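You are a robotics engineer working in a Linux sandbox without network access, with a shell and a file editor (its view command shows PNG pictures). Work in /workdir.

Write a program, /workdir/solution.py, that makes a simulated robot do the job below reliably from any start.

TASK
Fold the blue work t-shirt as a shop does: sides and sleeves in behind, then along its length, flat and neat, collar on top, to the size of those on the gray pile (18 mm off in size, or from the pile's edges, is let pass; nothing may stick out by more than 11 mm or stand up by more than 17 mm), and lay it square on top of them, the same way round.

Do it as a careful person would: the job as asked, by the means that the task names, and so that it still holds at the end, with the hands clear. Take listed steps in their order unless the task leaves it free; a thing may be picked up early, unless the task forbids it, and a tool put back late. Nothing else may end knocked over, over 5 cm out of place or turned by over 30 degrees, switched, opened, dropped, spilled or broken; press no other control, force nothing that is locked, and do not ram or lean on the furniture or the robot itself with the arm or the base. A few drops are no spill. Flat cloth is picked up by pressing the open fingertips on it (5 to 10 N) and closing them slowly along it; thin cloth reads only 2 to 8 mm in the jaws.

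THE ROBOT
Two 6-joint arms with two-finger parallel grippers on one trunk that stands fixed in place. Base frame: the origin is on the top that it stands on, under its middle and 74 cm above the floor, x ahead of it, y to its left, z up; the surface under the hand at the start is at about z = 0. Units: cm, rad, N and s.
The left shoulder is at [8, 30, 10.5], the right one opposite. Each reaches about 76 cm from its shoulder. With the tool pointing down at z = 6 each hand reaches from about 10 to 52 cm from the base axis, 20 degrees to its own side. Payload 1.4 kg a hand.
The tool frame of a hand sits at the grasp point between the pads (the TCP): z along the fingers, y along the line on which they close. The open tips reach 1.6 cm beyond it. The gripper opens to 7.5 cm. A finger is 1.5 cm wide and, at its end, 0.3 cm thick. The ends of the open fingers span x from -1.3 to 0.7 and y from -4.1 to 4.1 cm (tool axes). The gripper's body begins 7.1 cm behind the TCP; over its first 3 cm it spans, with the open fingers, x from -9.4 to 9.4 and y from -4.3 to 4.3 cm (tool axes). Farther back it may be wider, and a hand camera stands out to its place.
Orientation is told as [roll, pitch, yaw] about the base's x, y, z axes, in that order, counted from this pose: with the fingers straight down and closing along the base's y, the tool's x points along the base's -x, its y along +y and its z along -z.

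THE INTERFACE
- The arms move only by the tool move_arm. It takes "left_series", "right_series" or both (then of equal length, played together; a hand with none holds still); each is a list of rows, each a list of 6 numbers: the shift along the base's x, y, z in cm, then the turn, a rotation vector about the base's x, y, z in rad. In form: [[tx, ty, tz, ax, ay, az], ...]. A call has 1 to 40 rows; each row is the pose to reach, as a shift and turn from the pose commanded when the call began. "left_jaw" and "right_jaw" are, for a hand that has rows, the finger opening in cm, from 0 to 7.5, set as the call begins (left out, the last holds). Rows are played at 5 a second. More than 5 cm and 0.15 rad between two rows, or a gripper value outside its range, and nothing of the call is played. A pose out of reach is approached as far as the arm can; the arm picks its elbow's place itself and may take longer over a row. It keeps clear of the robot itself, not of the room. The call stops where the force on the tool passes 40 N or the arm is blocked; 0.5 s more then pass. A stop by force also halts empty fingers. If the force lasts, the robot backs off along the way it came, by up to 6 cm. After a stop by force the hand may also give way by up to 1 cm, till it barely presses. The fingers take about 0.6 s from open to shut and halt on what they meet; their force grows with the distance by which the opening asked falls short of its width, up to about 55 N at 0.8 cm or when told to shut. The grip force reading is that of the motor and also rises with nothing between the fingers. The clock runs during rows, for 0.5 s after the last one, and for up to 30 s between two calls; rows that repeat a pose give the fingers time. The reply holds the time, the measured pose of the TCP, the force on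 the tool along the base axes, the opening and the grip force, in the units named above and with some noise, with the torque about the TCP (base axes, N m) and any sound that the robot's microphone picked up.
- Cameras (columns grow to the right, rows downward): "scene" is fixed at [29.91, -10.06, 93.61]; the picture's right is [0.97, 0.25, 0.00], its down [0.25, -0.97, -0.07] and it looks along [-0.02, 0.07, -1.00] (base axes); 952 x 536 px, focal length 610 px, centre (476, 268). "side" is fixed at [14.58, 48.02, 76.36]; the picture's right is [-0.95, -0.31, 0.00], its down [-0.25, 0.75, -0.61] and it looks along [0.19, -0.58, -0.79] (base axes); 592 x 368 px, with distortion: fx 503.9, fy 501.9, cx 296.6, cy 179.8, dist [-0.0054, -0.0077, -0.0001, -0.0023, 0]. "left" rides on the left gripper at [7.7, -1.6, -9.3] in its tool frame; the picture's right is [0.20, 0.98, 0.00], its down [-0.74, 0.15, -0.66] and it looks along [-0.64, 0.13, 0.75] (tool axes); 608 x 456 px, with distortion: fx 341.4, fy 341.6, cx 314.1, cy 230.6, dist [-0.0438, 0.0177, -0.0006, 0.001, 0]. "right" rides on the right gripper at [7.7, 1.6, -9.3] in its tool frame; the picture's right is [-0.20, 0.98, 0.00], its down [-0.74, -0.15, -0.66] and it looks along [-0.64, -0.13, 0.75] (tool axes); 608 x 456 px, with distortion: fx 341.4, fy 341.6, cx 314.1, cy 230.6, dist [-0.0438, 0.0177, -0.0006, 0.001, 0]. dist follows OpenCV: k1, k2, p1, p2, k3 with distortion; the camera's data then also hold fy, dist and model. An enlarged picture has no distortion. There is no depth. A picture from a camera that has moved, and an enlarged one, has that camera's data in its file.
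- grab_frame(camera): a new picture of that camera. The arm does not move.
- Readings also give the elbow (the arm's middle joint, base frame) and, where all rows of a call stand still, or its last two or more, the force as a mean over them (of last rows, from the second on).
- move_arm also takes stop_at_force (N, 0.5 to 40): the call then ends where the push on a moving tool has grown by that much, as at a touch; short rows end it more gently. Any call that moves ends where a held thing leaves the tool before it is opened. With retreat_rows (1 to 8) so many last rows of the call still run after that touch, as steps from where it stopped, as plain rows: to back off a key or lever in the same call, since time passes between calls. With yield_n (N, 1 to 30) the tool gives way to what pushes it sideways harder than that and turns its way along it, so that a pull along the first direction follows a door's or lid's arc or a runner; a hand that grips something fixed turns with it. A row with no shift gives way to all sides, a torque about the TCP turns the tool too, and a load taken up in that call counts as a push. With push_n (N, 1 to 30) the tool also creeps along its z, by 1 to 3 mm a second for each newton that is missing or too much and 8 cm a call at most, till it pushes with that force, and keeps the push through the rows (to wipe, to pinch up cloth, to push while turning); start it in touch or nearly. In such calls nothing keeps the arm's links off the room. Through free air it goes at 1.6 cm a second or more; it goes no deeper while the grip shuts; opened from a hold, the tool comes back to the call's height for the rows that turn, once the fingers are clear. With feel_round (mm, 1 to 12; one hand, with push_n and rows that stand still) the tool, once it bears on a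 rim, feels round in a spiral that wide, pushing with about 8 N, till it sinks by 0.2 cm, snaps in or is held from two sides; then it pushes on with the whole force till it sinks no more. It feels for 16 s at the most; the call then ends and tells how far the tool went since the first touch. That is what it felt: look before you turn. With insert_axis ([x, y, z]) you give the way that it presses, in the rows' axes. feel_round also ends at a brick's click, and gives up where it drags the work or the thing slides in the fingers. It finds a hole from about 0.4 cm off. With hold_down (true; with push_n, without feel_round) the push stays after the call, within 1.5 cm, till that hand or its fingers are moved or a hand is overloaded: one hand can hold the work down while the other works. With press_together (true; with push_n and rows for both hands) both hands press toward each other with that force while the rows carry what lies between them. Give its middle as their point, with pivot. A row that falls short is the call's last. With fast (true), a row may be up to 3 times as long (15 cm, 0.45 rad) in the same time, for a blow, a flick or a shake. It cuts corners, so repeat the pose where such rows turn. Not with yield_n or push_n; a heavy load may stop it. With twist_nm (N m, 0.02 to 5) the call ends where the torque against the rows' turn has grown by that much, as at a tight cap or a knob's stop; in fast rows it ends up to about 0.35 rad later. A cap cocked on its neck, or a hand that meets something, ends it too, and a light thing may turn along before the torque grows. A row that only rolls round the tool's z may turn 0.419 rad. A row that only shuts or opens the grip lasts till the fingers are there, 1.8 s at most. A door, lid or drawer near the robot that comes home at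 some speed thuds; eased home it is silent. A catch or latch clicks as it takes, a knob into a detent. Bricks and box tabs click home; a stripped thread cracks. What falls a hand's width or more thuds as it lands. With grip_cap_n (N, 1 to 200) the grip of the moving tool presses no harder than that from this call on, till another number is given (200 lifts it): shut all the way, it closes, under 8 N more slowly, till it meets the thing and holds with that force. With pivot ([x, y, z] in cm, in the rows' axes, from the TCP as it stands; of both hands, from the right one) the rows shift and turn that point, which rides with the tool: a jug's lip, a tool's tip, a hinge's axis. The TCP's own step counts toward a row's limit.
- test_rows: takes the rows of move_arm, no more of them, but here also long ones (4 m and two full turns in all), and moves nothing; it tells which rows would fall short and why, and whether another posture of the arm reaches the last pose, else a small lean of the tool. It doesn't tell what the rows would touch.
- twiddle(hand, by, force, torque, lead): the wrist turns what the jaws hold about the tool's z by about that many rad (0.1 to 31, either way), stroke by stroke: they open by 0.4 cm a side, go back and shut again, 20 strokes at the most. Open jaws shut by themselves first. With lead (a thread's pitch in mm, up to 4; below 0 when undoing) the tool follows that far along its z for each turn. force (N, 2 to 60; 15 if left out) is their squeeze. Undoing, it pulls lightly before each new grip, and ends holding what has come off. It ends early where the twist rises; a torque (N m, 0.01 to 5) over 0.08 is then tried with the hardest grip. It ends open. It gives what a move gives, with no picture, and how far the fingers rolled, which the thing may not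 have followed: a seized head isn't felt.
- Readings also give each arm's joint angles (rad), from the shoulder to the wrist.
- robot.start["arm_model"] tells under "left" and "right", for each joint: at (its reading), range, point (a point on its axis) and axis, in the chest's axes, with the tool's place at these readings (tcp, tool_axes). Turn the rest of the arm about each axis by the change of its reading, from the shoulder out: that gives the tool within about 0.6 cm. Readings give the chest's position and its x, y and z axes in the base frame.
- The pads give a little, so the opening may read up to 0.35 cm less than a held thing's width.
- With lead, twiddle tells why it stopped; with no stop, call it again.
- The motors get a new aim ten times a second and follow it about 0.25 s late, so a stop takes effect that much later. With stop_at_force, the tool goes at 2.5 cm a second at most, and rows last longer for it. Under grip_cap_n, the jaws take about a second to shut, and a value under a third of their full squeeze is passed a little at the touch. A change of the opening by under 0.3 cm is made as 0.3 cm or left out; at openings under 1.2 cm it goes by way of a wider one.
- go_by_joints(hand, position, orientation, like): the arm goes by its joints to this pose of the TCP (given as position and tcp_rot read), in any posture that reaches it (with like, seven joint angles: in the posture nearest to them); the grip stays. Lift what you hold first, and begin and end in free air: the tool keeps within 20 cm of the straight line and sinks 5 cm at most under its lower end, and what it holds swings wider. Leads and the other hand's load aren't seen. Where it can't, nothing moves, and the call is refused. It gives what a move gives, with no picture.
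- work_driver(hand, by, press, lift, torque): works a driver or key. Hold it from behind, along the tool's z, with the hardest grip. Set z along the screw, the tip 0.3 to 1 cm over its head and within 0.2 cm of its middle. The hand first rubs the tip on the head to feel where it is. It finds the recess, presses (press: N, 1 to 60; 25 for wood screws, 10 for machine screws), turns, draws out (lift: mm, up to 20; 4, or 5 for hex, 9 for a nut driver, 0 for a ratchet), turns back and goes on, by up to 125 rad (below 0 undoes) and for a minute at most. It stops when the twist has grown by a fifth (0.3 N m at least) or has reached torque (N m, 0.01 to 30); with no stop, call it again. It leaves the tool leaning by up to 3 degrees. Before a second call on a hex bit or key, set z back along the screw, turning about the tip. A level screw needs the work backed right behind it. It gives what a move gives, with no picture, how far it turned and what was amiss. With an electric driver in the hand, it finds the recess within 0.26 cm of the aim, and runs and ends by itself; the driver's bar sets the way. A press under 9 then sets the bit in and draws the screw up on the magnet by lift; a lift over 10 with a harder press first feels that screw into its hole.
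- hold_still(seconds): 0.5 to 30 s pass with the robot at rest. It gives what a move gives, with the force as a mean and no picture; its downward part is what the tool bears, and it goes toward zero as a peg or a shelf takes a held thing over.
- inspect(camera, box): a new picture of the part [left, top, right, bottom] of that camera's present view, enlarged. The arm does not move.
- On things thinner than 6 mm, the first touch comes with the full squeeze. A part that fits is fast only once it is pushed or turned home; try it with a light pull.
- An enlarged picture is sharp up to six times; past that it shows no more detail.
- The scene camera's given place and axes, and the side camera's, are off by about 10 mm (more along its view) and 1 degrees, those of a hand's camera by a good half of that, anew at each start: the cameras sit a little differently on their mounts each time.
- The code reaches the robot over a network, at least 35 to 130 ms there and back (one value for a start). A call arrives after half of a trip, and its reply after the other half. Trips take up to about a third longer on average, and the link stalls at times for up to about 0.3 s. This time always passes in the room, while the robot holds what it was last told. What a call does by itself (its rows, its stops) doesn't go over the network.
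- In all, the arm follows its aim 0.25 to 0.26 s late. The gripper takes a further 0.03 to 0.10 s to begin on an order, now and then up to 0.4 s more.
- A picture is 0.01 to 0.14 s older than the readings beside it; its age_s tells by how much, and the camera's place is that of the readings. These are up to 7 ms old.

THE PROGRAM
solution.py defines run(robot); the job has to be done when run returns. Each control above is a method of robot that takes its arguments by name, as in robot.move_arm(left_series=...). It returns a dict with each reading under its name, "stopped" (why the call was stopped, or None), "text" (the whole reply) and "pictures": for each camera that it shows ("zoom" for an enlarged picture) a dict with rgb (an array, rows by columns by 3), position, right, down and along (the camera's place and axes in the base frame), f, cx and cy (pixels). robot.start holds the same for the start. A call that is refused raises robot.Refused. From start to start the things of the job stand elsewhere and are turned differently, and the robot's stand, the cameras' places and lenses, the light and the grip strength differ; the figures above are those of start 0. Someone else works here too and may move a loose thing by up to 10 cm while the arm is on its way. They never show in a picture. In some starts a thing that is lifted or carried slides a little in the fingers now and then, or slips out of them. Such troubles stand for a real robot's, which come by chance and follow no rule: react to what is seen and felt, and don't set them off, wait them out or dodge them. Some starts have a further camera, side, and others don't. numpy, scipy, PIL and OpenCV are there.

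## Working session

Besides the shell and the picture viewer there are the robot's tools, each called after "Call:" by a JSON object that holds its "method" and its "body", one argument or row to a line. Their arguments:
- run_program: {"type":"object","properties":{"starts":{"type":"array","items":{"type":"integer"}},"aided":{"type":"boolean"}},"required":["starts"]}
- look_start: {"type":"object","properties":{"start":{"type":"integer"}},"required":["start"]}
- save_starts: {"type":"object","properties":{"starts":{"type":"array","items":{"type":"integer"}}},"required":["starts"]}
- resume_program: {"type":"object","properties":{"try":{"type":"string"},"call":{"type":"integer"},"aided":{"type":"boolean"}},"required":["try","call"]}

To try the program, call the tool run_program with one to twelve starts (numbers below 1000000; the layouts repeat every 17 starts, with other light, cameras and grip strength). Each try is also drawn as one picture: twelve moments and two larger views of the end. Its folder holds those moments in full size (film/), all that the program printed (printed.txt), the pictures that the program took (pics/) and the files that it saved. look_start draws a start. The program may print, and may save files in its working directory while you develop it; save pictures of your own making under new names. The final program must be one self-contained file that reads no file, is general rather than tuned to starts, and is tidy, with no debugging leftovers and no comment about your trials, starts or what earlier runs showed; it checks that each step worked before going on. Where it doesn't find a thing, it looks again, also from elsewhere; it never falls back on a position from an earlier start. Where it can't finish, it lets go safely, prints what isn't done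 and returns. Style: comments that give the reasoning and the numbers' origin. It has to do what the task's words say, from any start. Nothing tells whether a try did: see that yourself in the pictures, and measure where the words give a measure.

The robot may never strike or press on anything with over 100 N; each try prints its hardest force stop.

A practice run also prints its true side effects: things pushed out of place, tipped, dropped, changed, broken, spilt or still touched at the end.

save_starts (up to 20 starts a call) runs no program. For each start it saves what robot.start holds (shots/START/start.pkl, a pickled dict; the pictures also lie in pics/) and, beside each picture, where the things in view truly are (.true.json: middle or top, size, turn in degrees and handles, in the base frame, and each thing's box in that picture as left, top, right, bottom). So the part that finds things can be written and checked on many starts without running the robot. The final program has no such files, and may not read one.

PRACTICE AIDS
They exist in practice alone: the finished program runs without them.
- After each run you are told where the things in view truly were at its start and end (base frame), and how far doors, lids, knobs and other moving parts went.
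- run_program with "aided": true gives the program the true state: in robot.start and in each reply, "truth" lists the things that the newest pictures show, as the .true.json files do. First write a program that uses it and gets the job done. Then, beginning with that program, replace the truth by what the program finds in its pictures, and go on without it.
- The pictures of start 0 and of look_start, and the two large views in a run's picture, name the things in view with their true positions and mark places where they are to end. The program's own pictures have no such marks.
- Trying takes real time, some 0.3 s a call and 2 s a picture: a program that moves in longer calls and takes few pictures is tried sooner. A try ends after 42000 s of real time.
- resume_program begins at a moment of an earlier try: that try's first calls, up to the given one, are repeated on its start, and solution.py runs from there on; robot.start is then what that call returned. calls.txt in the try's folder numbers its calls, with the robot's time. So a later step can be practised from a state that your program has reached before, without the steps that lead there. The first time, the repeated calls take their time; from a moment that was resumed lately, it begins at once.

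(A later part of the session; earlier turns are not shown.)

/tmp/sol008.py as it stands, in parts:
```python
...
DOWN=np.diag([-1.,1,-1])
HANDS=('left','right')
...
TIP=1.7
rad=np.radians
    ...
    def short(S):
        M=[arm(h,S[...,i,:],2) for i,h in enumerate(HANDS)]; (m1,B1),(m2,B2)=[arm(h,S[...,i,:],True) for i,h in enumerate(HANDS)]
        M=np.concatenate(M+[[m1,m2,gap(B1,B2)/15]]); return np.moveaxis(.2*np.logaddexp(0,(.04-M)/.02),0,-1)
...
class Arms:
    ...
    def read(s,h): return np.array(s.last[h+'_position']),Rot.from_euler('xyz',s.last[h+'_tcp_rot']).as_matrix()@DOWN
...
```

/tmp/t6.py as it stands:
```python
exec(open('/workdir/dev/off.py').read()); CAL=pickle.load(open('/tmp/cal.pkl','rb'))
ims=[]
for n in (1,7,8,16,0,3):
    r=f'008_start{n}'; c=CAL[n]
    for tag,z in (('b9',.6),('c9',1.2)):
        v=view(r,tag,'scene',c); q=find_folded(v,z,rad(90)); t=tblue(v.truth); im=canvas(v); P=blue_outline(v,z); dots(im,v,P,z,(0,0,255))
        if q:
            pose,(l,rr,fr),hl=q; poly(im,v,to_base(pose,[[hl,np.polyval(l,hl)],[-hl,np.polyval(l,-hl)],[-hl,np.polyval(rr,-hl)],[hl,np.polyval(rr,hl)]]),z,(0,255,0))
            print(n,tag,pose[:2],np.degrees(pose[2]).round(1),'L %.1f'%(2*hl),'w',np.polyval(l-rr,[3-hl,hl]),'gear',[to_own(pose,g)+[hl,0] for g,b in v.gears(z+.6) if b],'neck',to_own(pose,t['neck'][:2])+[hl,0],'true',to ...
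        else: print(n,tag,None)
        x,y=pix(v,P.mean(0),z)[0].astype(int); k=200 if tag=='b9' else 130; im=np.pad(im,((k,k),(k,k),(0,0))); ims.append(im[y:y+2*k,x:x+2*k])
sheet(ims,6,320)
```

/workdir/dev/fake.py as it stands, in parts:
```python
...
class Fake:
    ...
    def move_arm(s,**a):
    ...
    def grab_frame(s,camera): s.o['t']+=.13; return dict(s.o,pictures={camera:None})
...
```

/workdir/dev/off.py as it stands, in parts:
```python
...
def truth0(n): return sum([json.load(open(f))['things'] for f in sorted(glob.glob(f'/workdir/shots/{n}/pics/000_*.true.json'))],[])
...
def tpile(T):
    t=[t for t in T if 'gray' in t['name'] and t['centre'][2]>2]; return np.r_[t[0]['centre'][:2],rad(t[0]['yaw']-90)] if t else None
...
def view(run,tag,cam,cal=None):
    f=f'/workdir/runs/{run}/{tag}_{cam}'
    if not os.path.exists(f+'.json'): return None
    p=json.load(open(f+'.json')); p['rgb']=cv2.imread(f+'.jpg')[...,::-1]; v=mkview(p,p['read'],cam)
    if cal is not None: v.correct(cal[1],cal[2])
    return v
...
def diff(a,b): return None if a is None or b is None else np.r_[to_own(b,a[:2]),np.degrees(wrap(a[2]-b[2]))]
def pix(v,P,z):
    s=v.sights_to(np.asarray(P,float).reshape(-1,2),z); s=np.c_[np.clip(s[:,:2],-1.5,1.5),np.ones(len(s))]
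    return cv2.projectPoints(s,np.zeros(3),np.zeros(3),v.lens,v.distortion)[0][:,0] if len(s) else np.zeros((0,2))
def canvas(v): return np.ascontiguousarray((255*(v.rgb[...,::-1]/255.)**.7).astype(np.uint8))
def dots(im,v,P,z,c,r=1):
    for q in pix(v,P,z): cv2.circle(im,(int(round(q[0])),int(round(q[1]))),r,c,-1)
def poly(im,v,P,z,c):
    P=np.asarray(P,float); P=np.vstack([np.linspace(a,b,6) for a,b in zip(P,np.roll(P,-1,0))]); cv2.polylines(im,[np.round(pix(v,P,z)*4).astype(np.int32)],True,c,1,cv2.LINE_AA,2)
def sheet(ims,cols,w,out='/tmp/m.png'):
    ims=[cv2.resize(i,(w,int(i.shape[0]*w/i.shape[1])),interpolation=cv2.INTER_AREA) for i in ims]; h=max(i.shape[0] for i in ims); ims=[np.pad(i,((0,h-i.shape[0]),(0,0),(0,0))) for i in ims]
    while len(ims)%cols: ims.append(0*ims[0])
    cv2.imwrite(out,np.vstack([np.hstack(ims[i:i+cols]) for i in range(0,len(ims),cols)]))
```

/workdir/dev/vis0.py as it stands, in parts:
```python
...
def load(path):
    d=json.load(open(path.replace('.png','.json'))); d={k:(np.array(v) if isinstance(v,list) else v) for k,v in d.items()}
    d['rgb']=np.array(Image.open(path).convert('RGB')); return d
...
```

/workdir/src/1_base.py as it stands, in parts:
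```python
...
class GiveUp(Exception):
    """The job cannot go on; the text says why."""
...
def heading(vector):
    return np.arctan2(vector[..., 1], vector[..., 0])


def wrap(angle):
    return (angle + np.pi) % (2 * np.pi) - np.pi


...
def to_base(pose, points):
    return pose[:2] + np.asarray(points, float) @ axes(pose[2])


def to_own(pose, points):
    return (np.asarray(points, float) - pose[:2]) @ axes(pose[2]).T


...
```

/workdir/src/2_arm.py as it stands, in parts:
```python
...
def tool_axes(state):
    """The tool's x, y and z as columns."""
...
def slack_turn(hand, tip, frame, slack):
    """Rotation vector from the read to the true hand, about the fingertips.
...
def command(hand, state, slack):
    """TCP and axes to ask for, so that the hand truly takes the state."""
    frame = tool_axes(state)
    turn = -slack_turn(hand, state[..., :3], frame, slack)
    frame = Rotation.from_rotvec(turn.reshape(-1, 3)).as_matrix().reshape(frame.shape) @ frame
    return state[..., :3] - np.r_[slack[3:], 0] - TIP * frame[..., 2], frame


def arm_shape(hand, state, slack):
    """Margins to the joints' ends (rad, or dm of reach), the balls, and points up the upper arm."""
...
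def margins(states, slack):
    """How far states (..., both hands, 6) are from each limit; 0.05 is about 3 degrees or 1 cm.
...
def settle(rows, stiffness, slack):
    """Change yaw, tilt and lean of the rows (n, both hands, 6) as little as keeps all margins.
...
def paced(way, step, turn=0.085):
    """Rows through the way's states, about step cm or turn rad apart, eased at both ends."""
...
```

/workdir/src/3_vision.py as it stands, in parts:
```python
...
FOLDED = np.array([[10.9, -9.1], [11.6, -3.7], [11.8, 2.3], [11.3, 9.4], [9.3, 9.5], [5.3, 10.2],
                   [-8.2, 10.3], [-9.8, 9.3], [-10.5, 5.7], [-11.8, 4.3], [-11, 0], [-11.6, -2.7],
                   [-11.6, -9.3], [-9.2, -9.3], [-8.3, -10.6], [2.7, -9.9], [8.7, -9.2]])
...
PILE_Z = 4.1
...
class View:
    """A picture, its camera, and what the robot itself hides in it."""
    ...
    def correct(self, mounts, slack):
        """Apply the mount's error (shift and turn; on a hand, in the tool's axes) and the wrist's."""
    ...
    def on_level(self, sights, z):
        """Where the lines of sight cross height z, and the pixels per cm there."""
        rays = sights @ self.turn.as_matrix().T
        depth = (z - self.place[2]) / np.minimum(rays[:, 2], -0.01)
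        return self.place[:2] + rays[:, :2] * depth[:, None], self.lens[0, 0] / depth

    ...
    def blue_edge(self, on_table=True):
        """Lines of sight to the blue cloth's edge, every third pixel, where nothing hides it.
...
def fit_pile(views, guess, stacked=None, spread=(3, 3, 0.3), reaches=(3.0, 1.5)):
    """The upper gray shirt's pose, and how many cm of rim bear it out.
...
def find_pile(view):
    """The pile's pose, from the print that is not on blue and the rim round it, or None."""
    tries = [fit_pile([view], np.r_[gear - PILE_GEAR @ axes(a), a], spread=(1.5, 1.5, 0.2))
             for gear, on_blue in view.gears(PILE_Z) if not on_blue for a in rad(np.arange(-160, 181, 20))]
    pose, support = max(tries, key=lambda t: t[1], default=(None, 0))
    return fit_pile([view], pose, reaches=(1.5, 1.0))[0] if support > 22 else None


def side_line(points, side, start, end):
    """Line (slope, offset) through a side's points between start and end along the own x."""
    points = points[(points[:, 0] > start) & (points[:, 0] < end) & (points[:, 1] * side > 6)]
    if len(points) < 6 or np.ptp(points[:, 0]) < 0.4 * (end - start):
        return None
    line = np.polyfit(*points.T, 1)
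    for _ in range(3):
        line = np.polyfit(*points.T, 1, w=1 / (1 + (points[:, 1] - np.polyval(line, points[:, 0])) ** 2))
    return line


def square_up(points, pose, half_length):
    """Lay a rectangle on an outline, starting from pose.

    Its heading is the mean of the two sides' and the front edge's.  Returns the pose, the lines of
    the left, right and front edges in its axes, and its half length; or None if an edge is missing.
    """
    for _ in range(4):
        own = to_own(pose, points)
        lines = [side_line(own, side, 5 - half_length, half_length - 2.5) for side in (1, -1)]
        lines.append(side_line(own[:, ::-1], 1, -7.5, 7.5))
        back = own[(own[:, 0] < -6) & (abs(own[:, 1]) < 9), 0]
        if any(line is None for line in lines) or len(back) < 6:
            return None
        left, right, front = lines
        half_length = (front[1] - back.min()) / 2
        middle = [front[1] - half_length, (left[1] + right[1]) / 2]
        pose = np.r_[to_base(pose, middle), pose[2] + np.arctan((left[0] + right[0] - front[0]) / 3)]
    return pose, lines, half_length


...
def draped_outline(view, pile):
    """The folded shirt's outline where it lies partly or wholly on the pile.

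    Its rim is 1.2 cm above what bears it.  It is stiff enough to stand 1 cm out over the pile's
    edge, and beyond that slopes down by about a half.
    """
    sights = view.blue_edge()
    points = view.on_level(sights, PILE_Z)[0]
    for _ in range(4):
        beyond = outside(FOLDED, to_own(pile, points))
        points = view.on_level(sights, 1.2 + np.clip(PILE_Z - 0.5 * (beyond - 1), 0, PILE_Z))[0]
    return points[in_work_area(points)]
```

View /tmp/m.png

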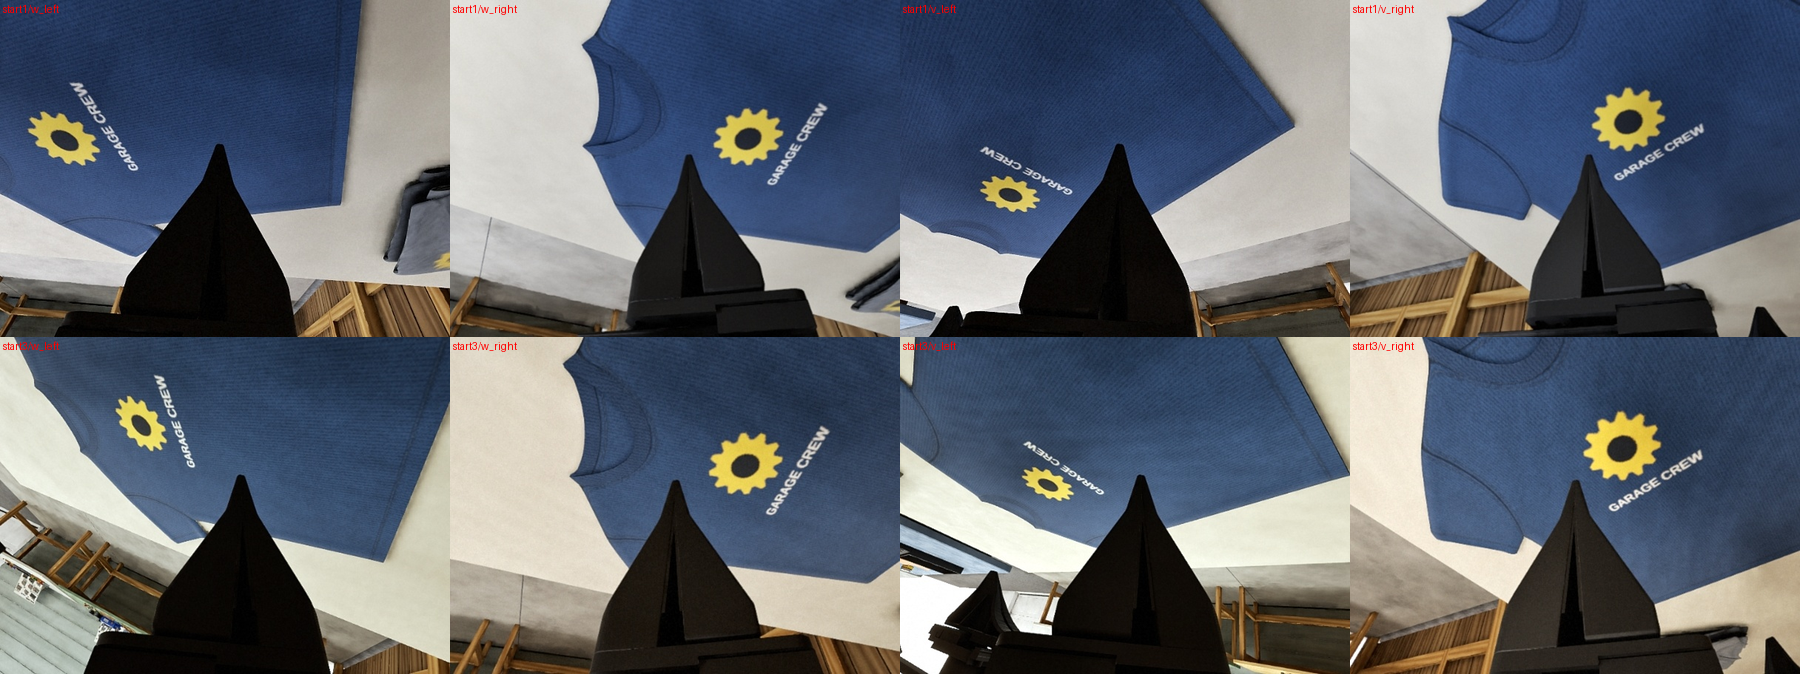

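```bash
cd /workdir; sed -i 's/(1,7,8,16,0,3)/(1,7,8,16,2,11)/' /tmp/t6.py; timeout 400 python3 /tmp/t6.py | tail -4; for n in $(seq 0 16); do python3 -c "
import json;p=json.load(open('shots/$n/pics/000_scene.json'));print($n,[round(x) for x in p['position']],round(p['f']),end='; ')"; done
```

```text
2 b9 [30.41 -4.26] 90.8 L 48.0 w [21.93 20.26] gear [array([17.25,  0.85])] neck [1.88 0.41] true [[-20.8, -10.3], [24.8, -11.1], [23.0, 11.2], [-20.7, 10.8]]
2 c9 [30.64 10.65] 90.2 L 23.9 w [23.35 23.18] gear [] neck [ 1.9  -1.12] true [[-8.2, -11.5], [11.7, -12.5], [10.7, 7.7], [-8.8, 11.0]]
11 b9 [30.28 -6.05] 89.3 L 48.5 w [21.98 22.05] gear [array([17.63,  1.07])] neck [1.89 1.31] true [[-20.9, -9.8], [25.2, -10.4], [24.1, 11.6], [-21.6, 12.0]]
11 c9 None
0 [30, -10, 94] 610; 1 [6, -8, 91] 736; 2 [34, 18, 92] 552; 3 [23, -6, 96] 736; 4 [4, -10, 90] 736; 5 [22, 16, 92] 725; 6 [15, 14, 94] 736; 7 [14, 4, 93] 736; 8 [24, -6, 94] 699; 9 [29, -18, 92] 618; 10 [31, -9, 94] 529; 11 [10, -6, 93] 736; 12 [11, 15, 91] 736; 13 [14, -2, 93] 736; 14 [34, -1, 94] 706; 15 [-5, 2, 88] 736; 16 [7, 1, 92] 736; 
```

View /tmp/m.png

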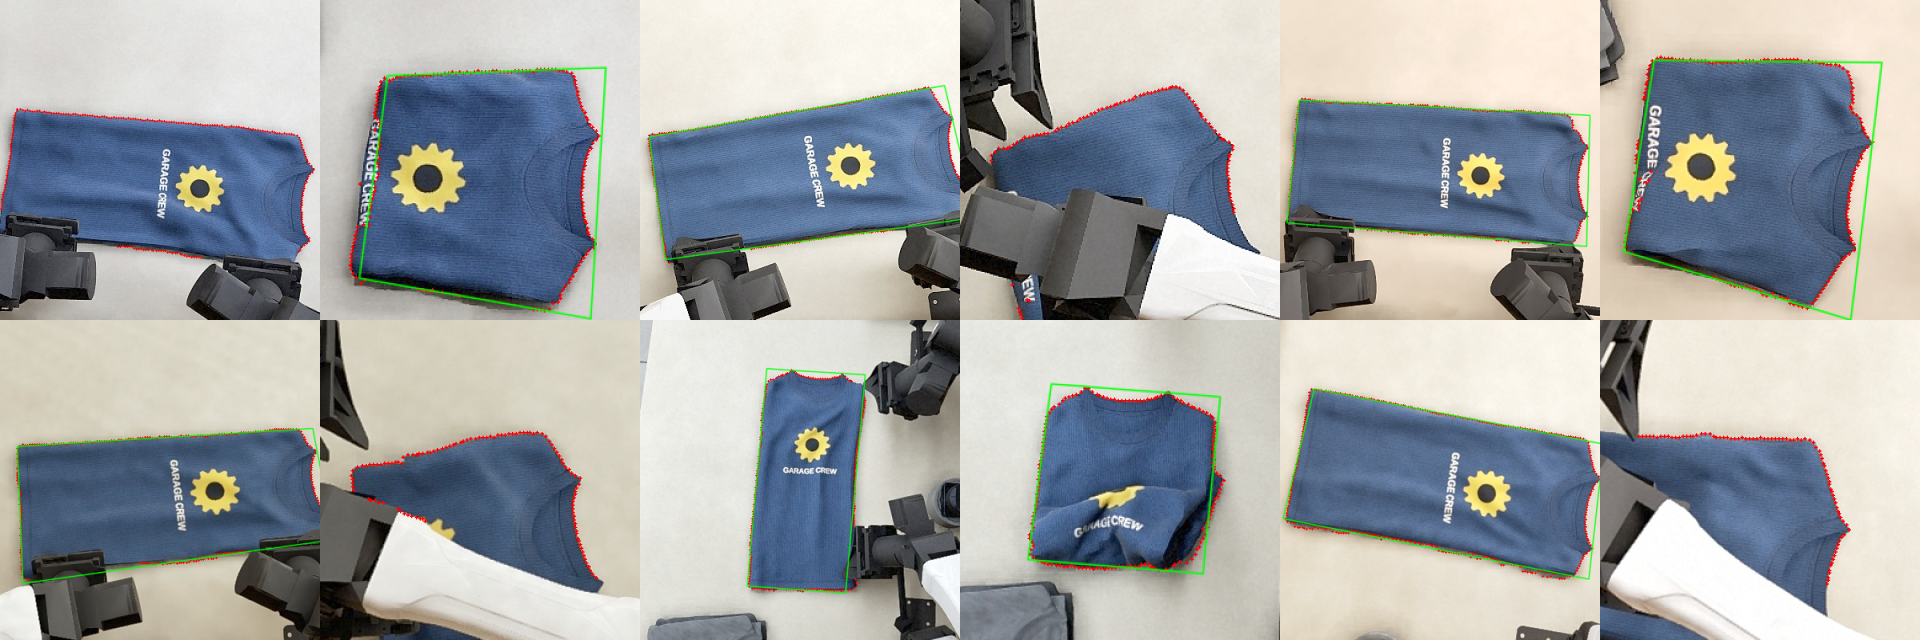

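```bash
cd /workdir; python3 - <<'EOF'
s=open('src/3_vision.py').read()
s=s.replace('''def side_line(points, side, start, end):
    """Line (slope, offset) through a side's points between start and end along the own x."""''','''def side_line(points, side, start, end):
    """Line (slope, offset) through a side's points between start and end along the own x.

    Points within the line count for less: white lettering on an edge looks like a notch.
    """''').replace('''    for _ in range(3):
        line = np.polyfit(*points.T, 1, w=1 / (1 + (points[:, 1] - np.polyval(line, points[:, 0])) ** 2))
''','''    for _ in range(5):
        beyond = side * (points[:, 1] - np.polyval(line, points[:, 0]))
        line = np.polyfit(*points.T, 1, w=1 / (1 + np.maximum(beyond / 1.5, -beyond / 0.4) ** 2))
''').replace("-7.5, 7.5))","-9, 9))").replace("    sights = view.blue_edge()\n    points = view.on_level(sights, PILE_Z)[0]","    sights = view.blue_edge(on_table=False)\n    points = view.on_level(sights, PILE_Z)[0]")
open('src/3_vision.py','w').write(s)
EOF
cat > /tmp/t7.py <<'EOF'
exec(open('/workdir/dev/off.py').read()); CAL=pickle.load(open('/tmp/cal.pkl','rb'))
ims=[]
for n in (1,7,8,16):
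    r=f'008_start{n}'; c=CAL[n]; p0=find_pile(view(r,'w','scene',c)); T0=tpile(truth0(n))
    for tag in ('d4','d5','d6'):
        v=view(r,tag,'scene',c); w=view(r,tag,'left',c); T=[t for t in (tpile(v.truth),tpile(w.truth),tpile(view(r,tag,'right').truth)) if t is not None]; T=T[0] if T else None
        p,s=fit_pile([w],p0,p0,spread=(1.2,1.2,.06),reaches=(2.5,1.2)); q,s2=fit_pile([v],p0,p0,spread=(1.2,1.2,.06),reaches=(2.5,1.2))
        print(n,tag,'true move',diff(T,T0),'p0 err',diff(p0,T0),'hand',diff(p,T0),round(s),'scene',diff(q,T0),round(s2))
        if tag!='d5': continue
        for u,pp in ((v,q),(w,p)):
            im=canvas(u); S=u.blue_edge(False); dots(im,u,u.on_level(S,5)[0],5,(0,0,255)); poly(im,u,to_base(pp,FOLDED),3.6,(0,255,0)); poly(im,u,to_base(p0,FOLDED),3.6,(255,255,0))
            if u is v: x,y=pix(v,p0[:2],4)[0].astype(int); k=170; im=np.pad(im,((k,k),(k,k),(0,0)))[y+40:y+2*k-20,x:x+2*k]
            ims.append(im)
sheet(ims,4,460)
EOF
timeout 400 python3 /tmp/t7.py
```

```text
1 d4 true move [0. 0. 0.] p0 err [-0.87  1.25 -0.23] hand [-1.55  1.3  -0.16] 9 scene [-0.76  1.43 -0.24] 8
1 d5 true move [0. 0. 0.] p0 err [-0.87  1.25 -0.23] hand [-1.46  1.53 -0.88] 9 scene [-0.81  1.28 -0.  ] 7
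1 d6 true move [0. 0. 0.] p0 err [-0.87  1.25 -0.23] hand [-1.19  1.08 -0.36] 8 scene [-1.01  1.22 -0.13] 1
7 d4 true move [0. 0. 0.] p0 err [-0.62 -0.01 -0.86] hand [-0.54 -0.32 -1.02] 7 scene [-0.51  0.02 -0.79] 11
7 d5 true move [0. 0. 0.] p0 err [-0.62 -0.01 -0.86] hand [-0.57 -0.4  -0.8 ] 5 scene [-0.61  0.05 -0.88] 5
7 d6 true move [0.41 0.28 0.  ] p0 err [-0.62 -0.01 -0.86] hand [-0.11  0.83 -0.46] 8 scene [-0.36 -0.04 -0.56] 4
8 d4 true move [0. 0. 0.] p0 err [-0.69 -0.41  0.03] hand [-0.7   0.47  0.32] 21 scene [-0.75 -0.42  0.55] 18
8 d5 true move [0.05 0.31 3.  ] p0 err [-0.69 -0.41  0.03] hand [-0.2  -0.39 -1.14] 10 scene [-0.61 -0.32  1.24] 19
8 d6 true move [0.05 0.31 3.  ] p0 err [-0.69 -0.41  0.03] hand [-0.67  0.03  0.31] 2 scene [-0.76 -0.37  0.63] 17
16 d4 true move [0. 0. 0.] p0 err [ 0.69 -0.17 -2.04] hand [ 0.33  0.05 -2.51] 25 scene [ 0.69 -0.21 -2.06] 2
16 d5 true move [0.53 0.18 0.  ] p0 err [ 0.69 -0.17 -2.04] hand [ 0.46  0.09 -2.29] 16 scene [ 0.3   0.08 -2.43] 5
16 d6 true move [0.53 0.18 0.  ] p0 err [ 0.69 -0.17 -2.04] hand [ 0.63  0.02 -2.37] 6 scene [ 1.3  -0.09 -1.15] 15
```

View /tmp/m.png

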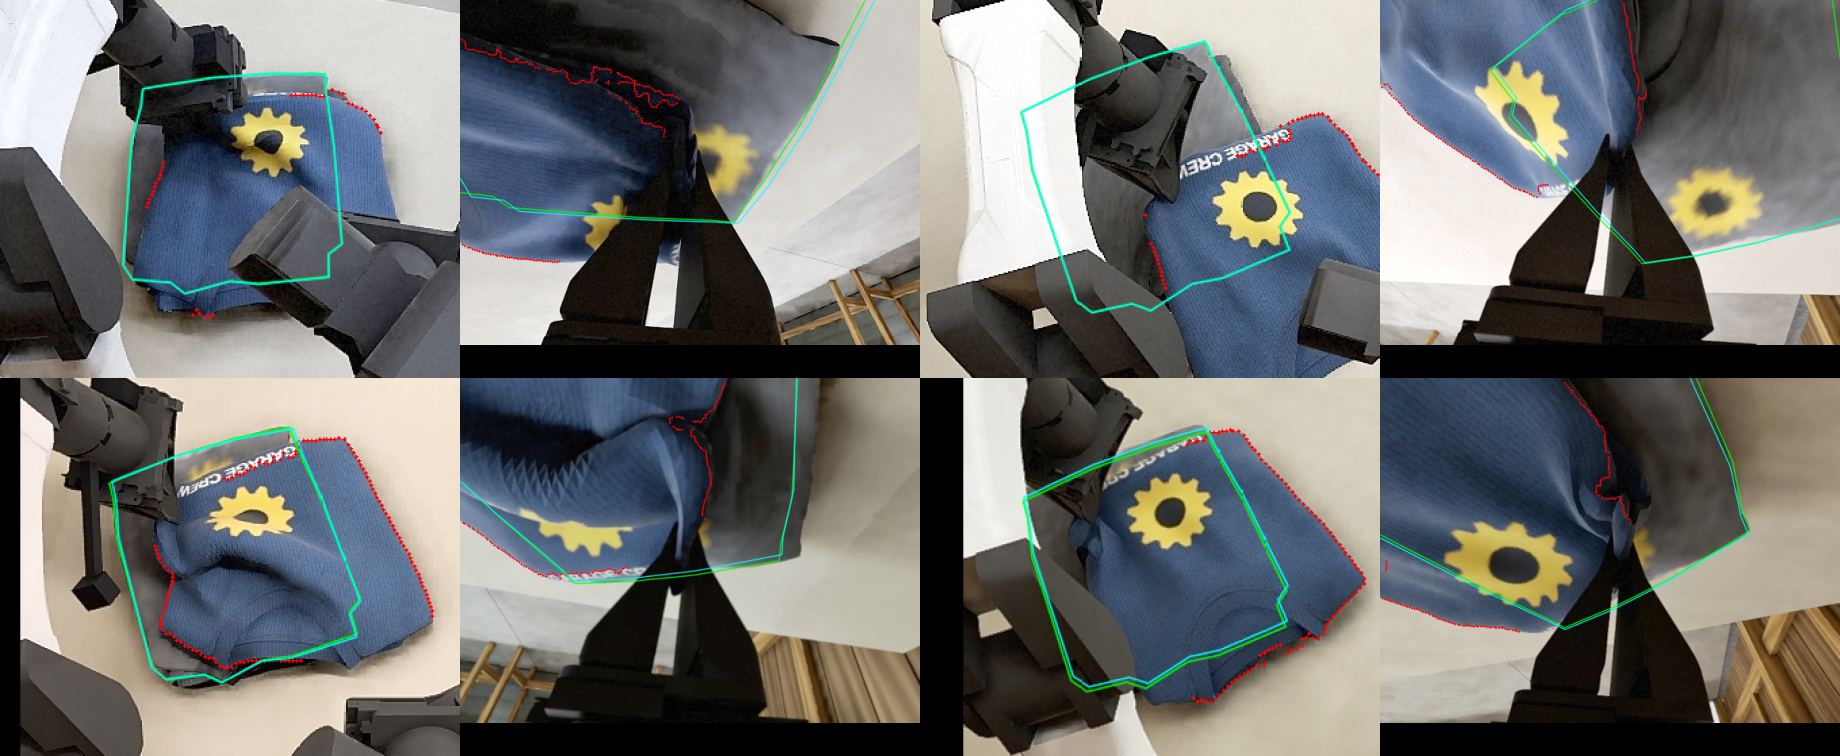

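```bash
cd /workdir; cat runs/00[4-9]_start*/log.txt runs/010*/log.txt 2>/dev/null | grep -E "TEXT|stopped=[^N]" | sed -E 's/^\[[0-9]+\].*stopped=//; s/[-0-9.]+/#/g' | cut -c1-260 | sort | uniq -c | sort -rn | head -14; grep -rhi "out of reach" runs/00[89]*/*.txt runs/010*/*.txt | cut -c1-330 | head -3
```

```text
    200      TEXT ['stops so far: #, the hardest at # N']
    150      TEXT ['stops so far: #']
     15 stopped in row # (left hand): the force on the tool passed its limit at # N (the readings are from after the stop); the commanded pose is now the measured one
     15      TEXT ['stops so far: #, the hardest at # N', 'stopped in row # (left hand): the force on the tool passed its limit at # N (the readings are from after the stop); the commanded pose is now the measured one']
      7 stopped in row # (left hand): the arm was blocked (hand on something outside); the commanded pose is now the measured one
      6      TEXT ['stops so far: #, the hardest at # N', 'stopped in row # (left hand): the arm was blocked (hand on something outside); the commanded pose is now the measured one']
      4 stopped in row # (left hand): the arm was blocked (arm near the other arm); the commanded pose is now the measured one
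      4      TEXT ['stops so far: #', 'stopped in row # (left hand): the arm was blocked (arm near the other arm); the commanded pose is now the measured one']
      3      TEXT ['the left forearm leant on something, up to # N']
      2 stopped in row # (right hand): the force on the tool passed its limit at # N (the readings are from after the stop); the commanded pose is now the measured one
      2 stopped in row # (left hand): the arm was blocked (hand on the other arm); the commanded pose is now the measured one
      2      TEXT ['the right forearm leant on something, up to # N']
      2      TEXT ['stops so far: #, the hardest at # N', 'stopped in row # (right hand): the force on the tool passed its limit at # N (the readings are from after the stop); the commanded pose is now the measured one']
      2      TEXT ['stops so far: #', 'stopped in row # (left hand): the arm was blocked (hand on the other arm); the commanded pose is now the measured one']
right hand out of reach, approached as far as the arm can: row 9 (row 9: the arm would meet the other arm; short by 1.1 cm and 0.0 rad)
right hand out of reach, approached as far as the arm can: row 13 (row 13: the arm would meet the robot's body; short by 0.4 cm and 0.0 rad)
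```

```bash
cd /workdir; cat > src/4_arms.py <<'EOF'
# ---------------------------------------------------------------- moving

BOTH = [LEFT, RIGHT]
# Two places beside the work, from which the hands hide none of it.
PARKED = np.array([[[24, 52, 14, rad(30), 0, 0], [29, -48, 12, rad(10), 0, 0]],
                   [[17, 58, 16, rad(60), 0, 0], [34, -58, 16, rad(-20), 0, 0]]])
EMPTY = 0.12    # a single layer of cloth, doubled by the pinch, reads 0.17 cm


class Arms:
    """Plays rows of states for both hands, and takes pictures."""

    def __init__(self, robot):
        self.robot, self.last = robot, robot.start
        self.sent = [self.read(hand) for hand in BOTH]
        self.learn(np.zeros((3, 6)), np.zeros((2, 5)))

    def learn(self, mounts, slack):
        self.mounts, self.slack = mounts, slack
        self.aim = self.states(self.sent)

    def read(self, hand):
        turn = Rotation.from_euler("xyz", self.last[HANDS[hand] + "_tcp_rot"])
        return np.array(self.last[HANDS[hand] + "_position"]), turn.as_matrix() @ DOWN

    def states(self, poses):
        """The true states that belong to two TCPs with their axes, as the robot counts them."""
        found = []
        for hand, (tcp, frame) in enumerate(poses):
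            tip, slack = tcp + TIP * frame[:, 2], self.slack[hand]
            turn = Rotation.from_rotvec(slack_turn(hand, tip, frame, slack)) * Rotation.from_matrix(frame @ DOWN)
            yaw, tilt, lean = turn.as_euler("ZXY") * [1, 1, -1]
            outward = heading(tip[:2] - FEET[hand])
            found.append(np.r_[tip + np.r_[slack[3:], 0], outward + wrap(yaw - outward), tilt, lean])
        return np.array(found)

    def where(self):
        return self.states([self.read(hand) for hand in BOTH])

    def widths(self):
        return np.array([self.last[name + "_gripper_width"] for name in HANDS])

    def look(self, camera):
        picture = self.robot.grab_frame(camera=camera)["pictures"][camera]
        balls = [arm_shape(hand, state, self.slack[hand])[1] for hand, state in enumerate(self.where())]
        if camera not in HANDS:
            return View(picture, balls).correct(self.mounts, self.slack)
        hand = HANDS.index(camera)
        tcp, frame = self.read(hand)
        view = View(picture, balls, hand, tcp + TIP * frame[:, 2], frame, self.widths()[hand])
        return view.correct(self.mounts, self.slack)

    def play(self, rows, fast=False, **options):
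        """Go through the rows, the first of which stands for the present aim.  False if cut short."""
        rows = np.concatenate([self.aim[None], rows[1:]])
        # A row may be 5 cm and 0.15 rad long, a fast one three times that; longer ones are divided.
        frames = tool_axes(rows)
        turns = np.arccos(np.clip(((frames[1:] * frames[:-1]).sum((-1, -2)) - 1) / 2, -1, 1))
        lengths = np.maximum(np.linalg.norm(np.diff(rows[..., :3], axis=0), axis=-1) / 4.7, turns / 0.14)
        parts = 1 + (lengths.max(1) / (3 if fast else 1)).astype(int)
        rows = np.concatenate([np.linspace(a, b, n + 1)[1:] for a, b, n in zip(rows, rows[1:], parts)])
        for call in np.array_split(rows, (len(rows) + 39) // 40):
            series, ends = {}, []
            for hand, (start, start_frame) in enumerate(self.sent):
                tcp, frame = command(hand, call[:, hand], self.slack[hand])
                turn = Rotation.from_matrix(frame @ start_frame.T).as_rotvec()
                series[HANDS[hand] + "_series"] = np.c_[tcp - start, turn].round(5).tolist()
                ends.append((tcp[-1], frame[-1]))
            self.last = self.robot.move_arm(fast=bool(fast), **series, **options)
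            self.sent, self.aim = ends, call[-1].copy()
            if self.last["stopped"] or "out of reach" in self.last["text"]:
                self.sent, self.aim = [self.read(hand) for hand in BOTH], self.where()
                return False
        return True

    def go(self, goal, step=4.4, **options):
        count = int(np.linalg.norm((goal - self.aim)[:, :3], axis=1).max() / step) + 2
        return self.play(np.linspace(self.aim, goal, count), **options)

    def at_height(self, hands, z, states=None):
        states = np.array(self.aim if states is None else states)
        states[hands, 2] = z
        return states

    def reachable(self, states):
        return settle([states], [1, 0.3, 0.3], self.slack)[0]

    def travel(self, goal, height=10, **options):
        """Empty hands go straight up, across at least at that height, and down to the goal."""
        for attempt in range(3):
            start, end = (self.at_height(BOTH, np.maximum(s[:, 2], height), s) for s in (self.aim, goal))
            # If they were in each other's way, one goes after the other.
            first = [np.array([start[LEFT], end[RIGHT]]), np.array([end[LEFT], start[RIGHT]])]
            rows = paced([self.aim, start, *first[:attempt][-1:], end, goal], 4.2, 0.11)
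            stiffness = np.full((len(rows), 1, 1), 0.05)
            stiffness[[0, -1]] = 1e4
            if self.play(settle(rows, stiffness, self.slack), **options):
                return
        raise GiveUp("the hands' way is blocked")

    def set_jaws(self, hands, opening):
        self.go(self.aim, grip_cap_n=40, **jaws(hands, opening))
        for _ in range(3):
            if abs(self.widths()[hands] - opening).max() > 1.6:
                self.go(self.aim)

    def press(self, hands, floor, force):
        """Set the fingertips on cloth that lies at about the height floor, with that force.

        Friction spoils the force readings, so the arm's own give is used: it presses with
        225 / r newtons for each cm that its aim lies too deep, r cm from its first axis.
        """
        self.go(self.at_height(hands, floor - 0.7), step=1.7)
        here = self.where()
        depth = here[:, 2] - force * np.linalg.norm(here[:, :2] - FEET, axis=1) / 225
        self.go(self.at_height(hands, depth[hands]))

    def pinch(self, hands, opening, floor, force, thickness):
        """Pinch up cloth from just above it.  A hand that gets too few layers tries again, harder."""
        for attempt in range(3):
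            if attempt:
                self.go(self.at_height(hands, floor + 1))
                self.set_jaws(hands, min(opening + attempt * 0.75, 7.5))
                self.go(self.at_height(hands, floor + 3))
            self.press(hands, floor, force + 1.5 * attempt)
            self.set_jaws(hands, 0)
            hands = [hand for hand in hands if self.widths()[hand] < thickness]
            if not hands:
                return
        if self.widths()[hands].min() < EMPTY:
            raise GiveUp("the fingers get no hold of the cloth")

    def carry(self, hands, rows, **options):
        """Play the rows, going on after a stop for as long as the hands hold the cloth."""
        for _ in range(4):
            done = self.play(rows, **options)
            if self.widths()[hands].min() < EMPTY:
                return False
            rows = rows[np.linalg.norm((rows - self.aim)[..., :3], axis=(1, 2)).argmin() + 1:]
            if done or len(rows) < 2:
                return True
        return False


def jaws(hands, opening):
    return {HANDS[hand] + "_jaw": opening for hand in hands}


EOF
cat > /tmp/t8.py <<'EOF'
exec(open('/workdir/dev/off.py').read()); CAL=pickle.load(open('/tmp/cal.pkl','rb'))
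# viewing pose over the piles
def viewing(pile,slack,side=1,dist=36,tilt=20,lean=-25):
    az=heading(pile[:2]-FEET[0]); S=np.array([[0,0,0,az+side*np.pi/2,-side*rad(tilt),rad(lean)],[29,-48,12,rad(10),0,0]])
    for k in range(4):
        R=tool_axes(S[0]); S[0,:3]=np.r_[pile[:2],5]-R@(np.array([7.7,-1.6,-11])+dist*np.array([-.47,.1,.88]))
        if k<3: S=settle([S],[1,.3,.3],slack)[0]
    return S,S[0,:3]+R@[7.7,-1.6,-11]
for n in range(17):
    p=tpile(truth0(n)); S,c=viewing(p,np.zeros((2,5))); m=margins(S,np.zeros((2,5))); print(n,p[:2],round(np.degrees(p[2])),S[0,:3],np.degrees(S[0,3:]).round(),'cam',to_own(p,c[:2]),round(c[2]),m.min().round(2),m.argmin(),'ymax',arm_shape(0,S[0],np.zeros(5))[1][:,1].max().round())
EOF
timeout 100 python3 /tmp/t8.py; grep -h "^view left" runs/008_start*/log.txt | cut -c1-110 | sort -k4 -n | tail -5
```

```text
0 [43.9 37.5] -10 [35.02 35.21 25.8 ] [102. -29. -23.] cam [-11.88  -8.22] 38 0.12 1 ymax 49.0
1 [43.7 41.5] 19 [35.16 38.42 25.84] [108. -29. -23.] cam [-14.01  -2.76] 38 0.12 1 ymax 52.0
2 [48.3 37.5] 7 [39.59 35.69 25.92] [101. -28. -24.] cam [-13.46  -3.69] 38 0.13 1 ymax 49.0
3 [42.9 24.5] -14 [33.5  25.22 25.69] [ 83. -30. -23.] cam [-14.    -4.99] 38 0.11 1 ymax 39.0
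4 [45.8 37.7] -7 [37.07 35.63 25.88] [102. -28. -23.] cam [-12.12  -7.22] 38 0.12 1 ymax 49.0
5 [41.1 38.7] 12 [31.89 35.52 25.54] [105. -30. -22.] cam [-14.74  -4.42] 38 0.11 1 ymax 49.0
6 [37.7 22.2] -21 [26.32 24.03 24.59] [ 77. -35. -22.] cam [-17.08  -6.21] 36 0.05 1 ymax 40.0
7 [44.1 41. ] 19 [35.53 38.08 25.85] [107. -29. -23.] cam [-14.01  -2.53] 38 0.12 1 ymax 51.0
8 [44.6 41.4] 28 [36.09 38.48 25.87] [107. -28. -23.] cam [-14.14  -0.34] 38 0.12 1 ymax 52.0
9 [39.1 40.1] -6 [29.73 35.97 25.29] [108. -32. -22.] cam [-12.62 -10.2 ] 37 0.11 1 ymax 49.0
10 [36.2 38.5] -22 [25.75 32.8  24.37] [108. -36. -18.] cam [ -9.93 -16.18] 36 0.1 1 ymax 45.0
11 [45.2 38.1] 0 [36.46 35.88 25.87] [103. -28. -23.] cam [-12.88  -5.92] 38 0.12 1 ymax 49.0
12 [41.9 39.7] 15 [32.99 36.57 25.67] [106. -30. -23.] cam [-14.44  -3.67] 38 0.11 1 ymax 50.0
13 [45.8 36.9] -7 [37.02 34.99 25.88] [101. -28. -23.] cam [-12.27  -7.  ] 38 0.12 1 ymax 49.0
14 [46.9 41. ] -14 [38.38 38.41 25.92] [106. -28. -24.] cam [-10.47  -9.25] 38 0.13 1 ymax 52.0
15 [47.3 43. ] -5 [38.89 40.09 25.92] [108. -28. -24.] cam [-11.48  -7.94] 38 0.14 1 ymax 53.0
16 [42.9 43.2] 26 [34.5  39.7  25.83] [111. -29. -23.] cam [-14.22  -1.74] 38 0.12 1 ymax 53.0
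view left [20.91 56.   33.88] [-41.  44.   1.] cam [ 9.28 54.62 40.64] ok 0.8888888888888888 dist 54.0
view left [25.39 57.01 19.23] [-40.  38.  22.] cam [13.07 59.93 23.99] ok 1.0 dist 41.0
view left [24.08 57.89 19.23] [-37.  38.  22.] cam [11.64 60.23 23.99] ok 1.0 dist 41.0
view left [32.36 60.   31.97] [-50.  36.  -1.] cam [21.58 60.65 40.11] ok 0.8888888888888888 dist 48.0
view left [31.07 61.09 31.97] [-47.  36.  -1.] cam [20.28 61.28 40.11] ok 0.8888888888888888 dist 49.0
```

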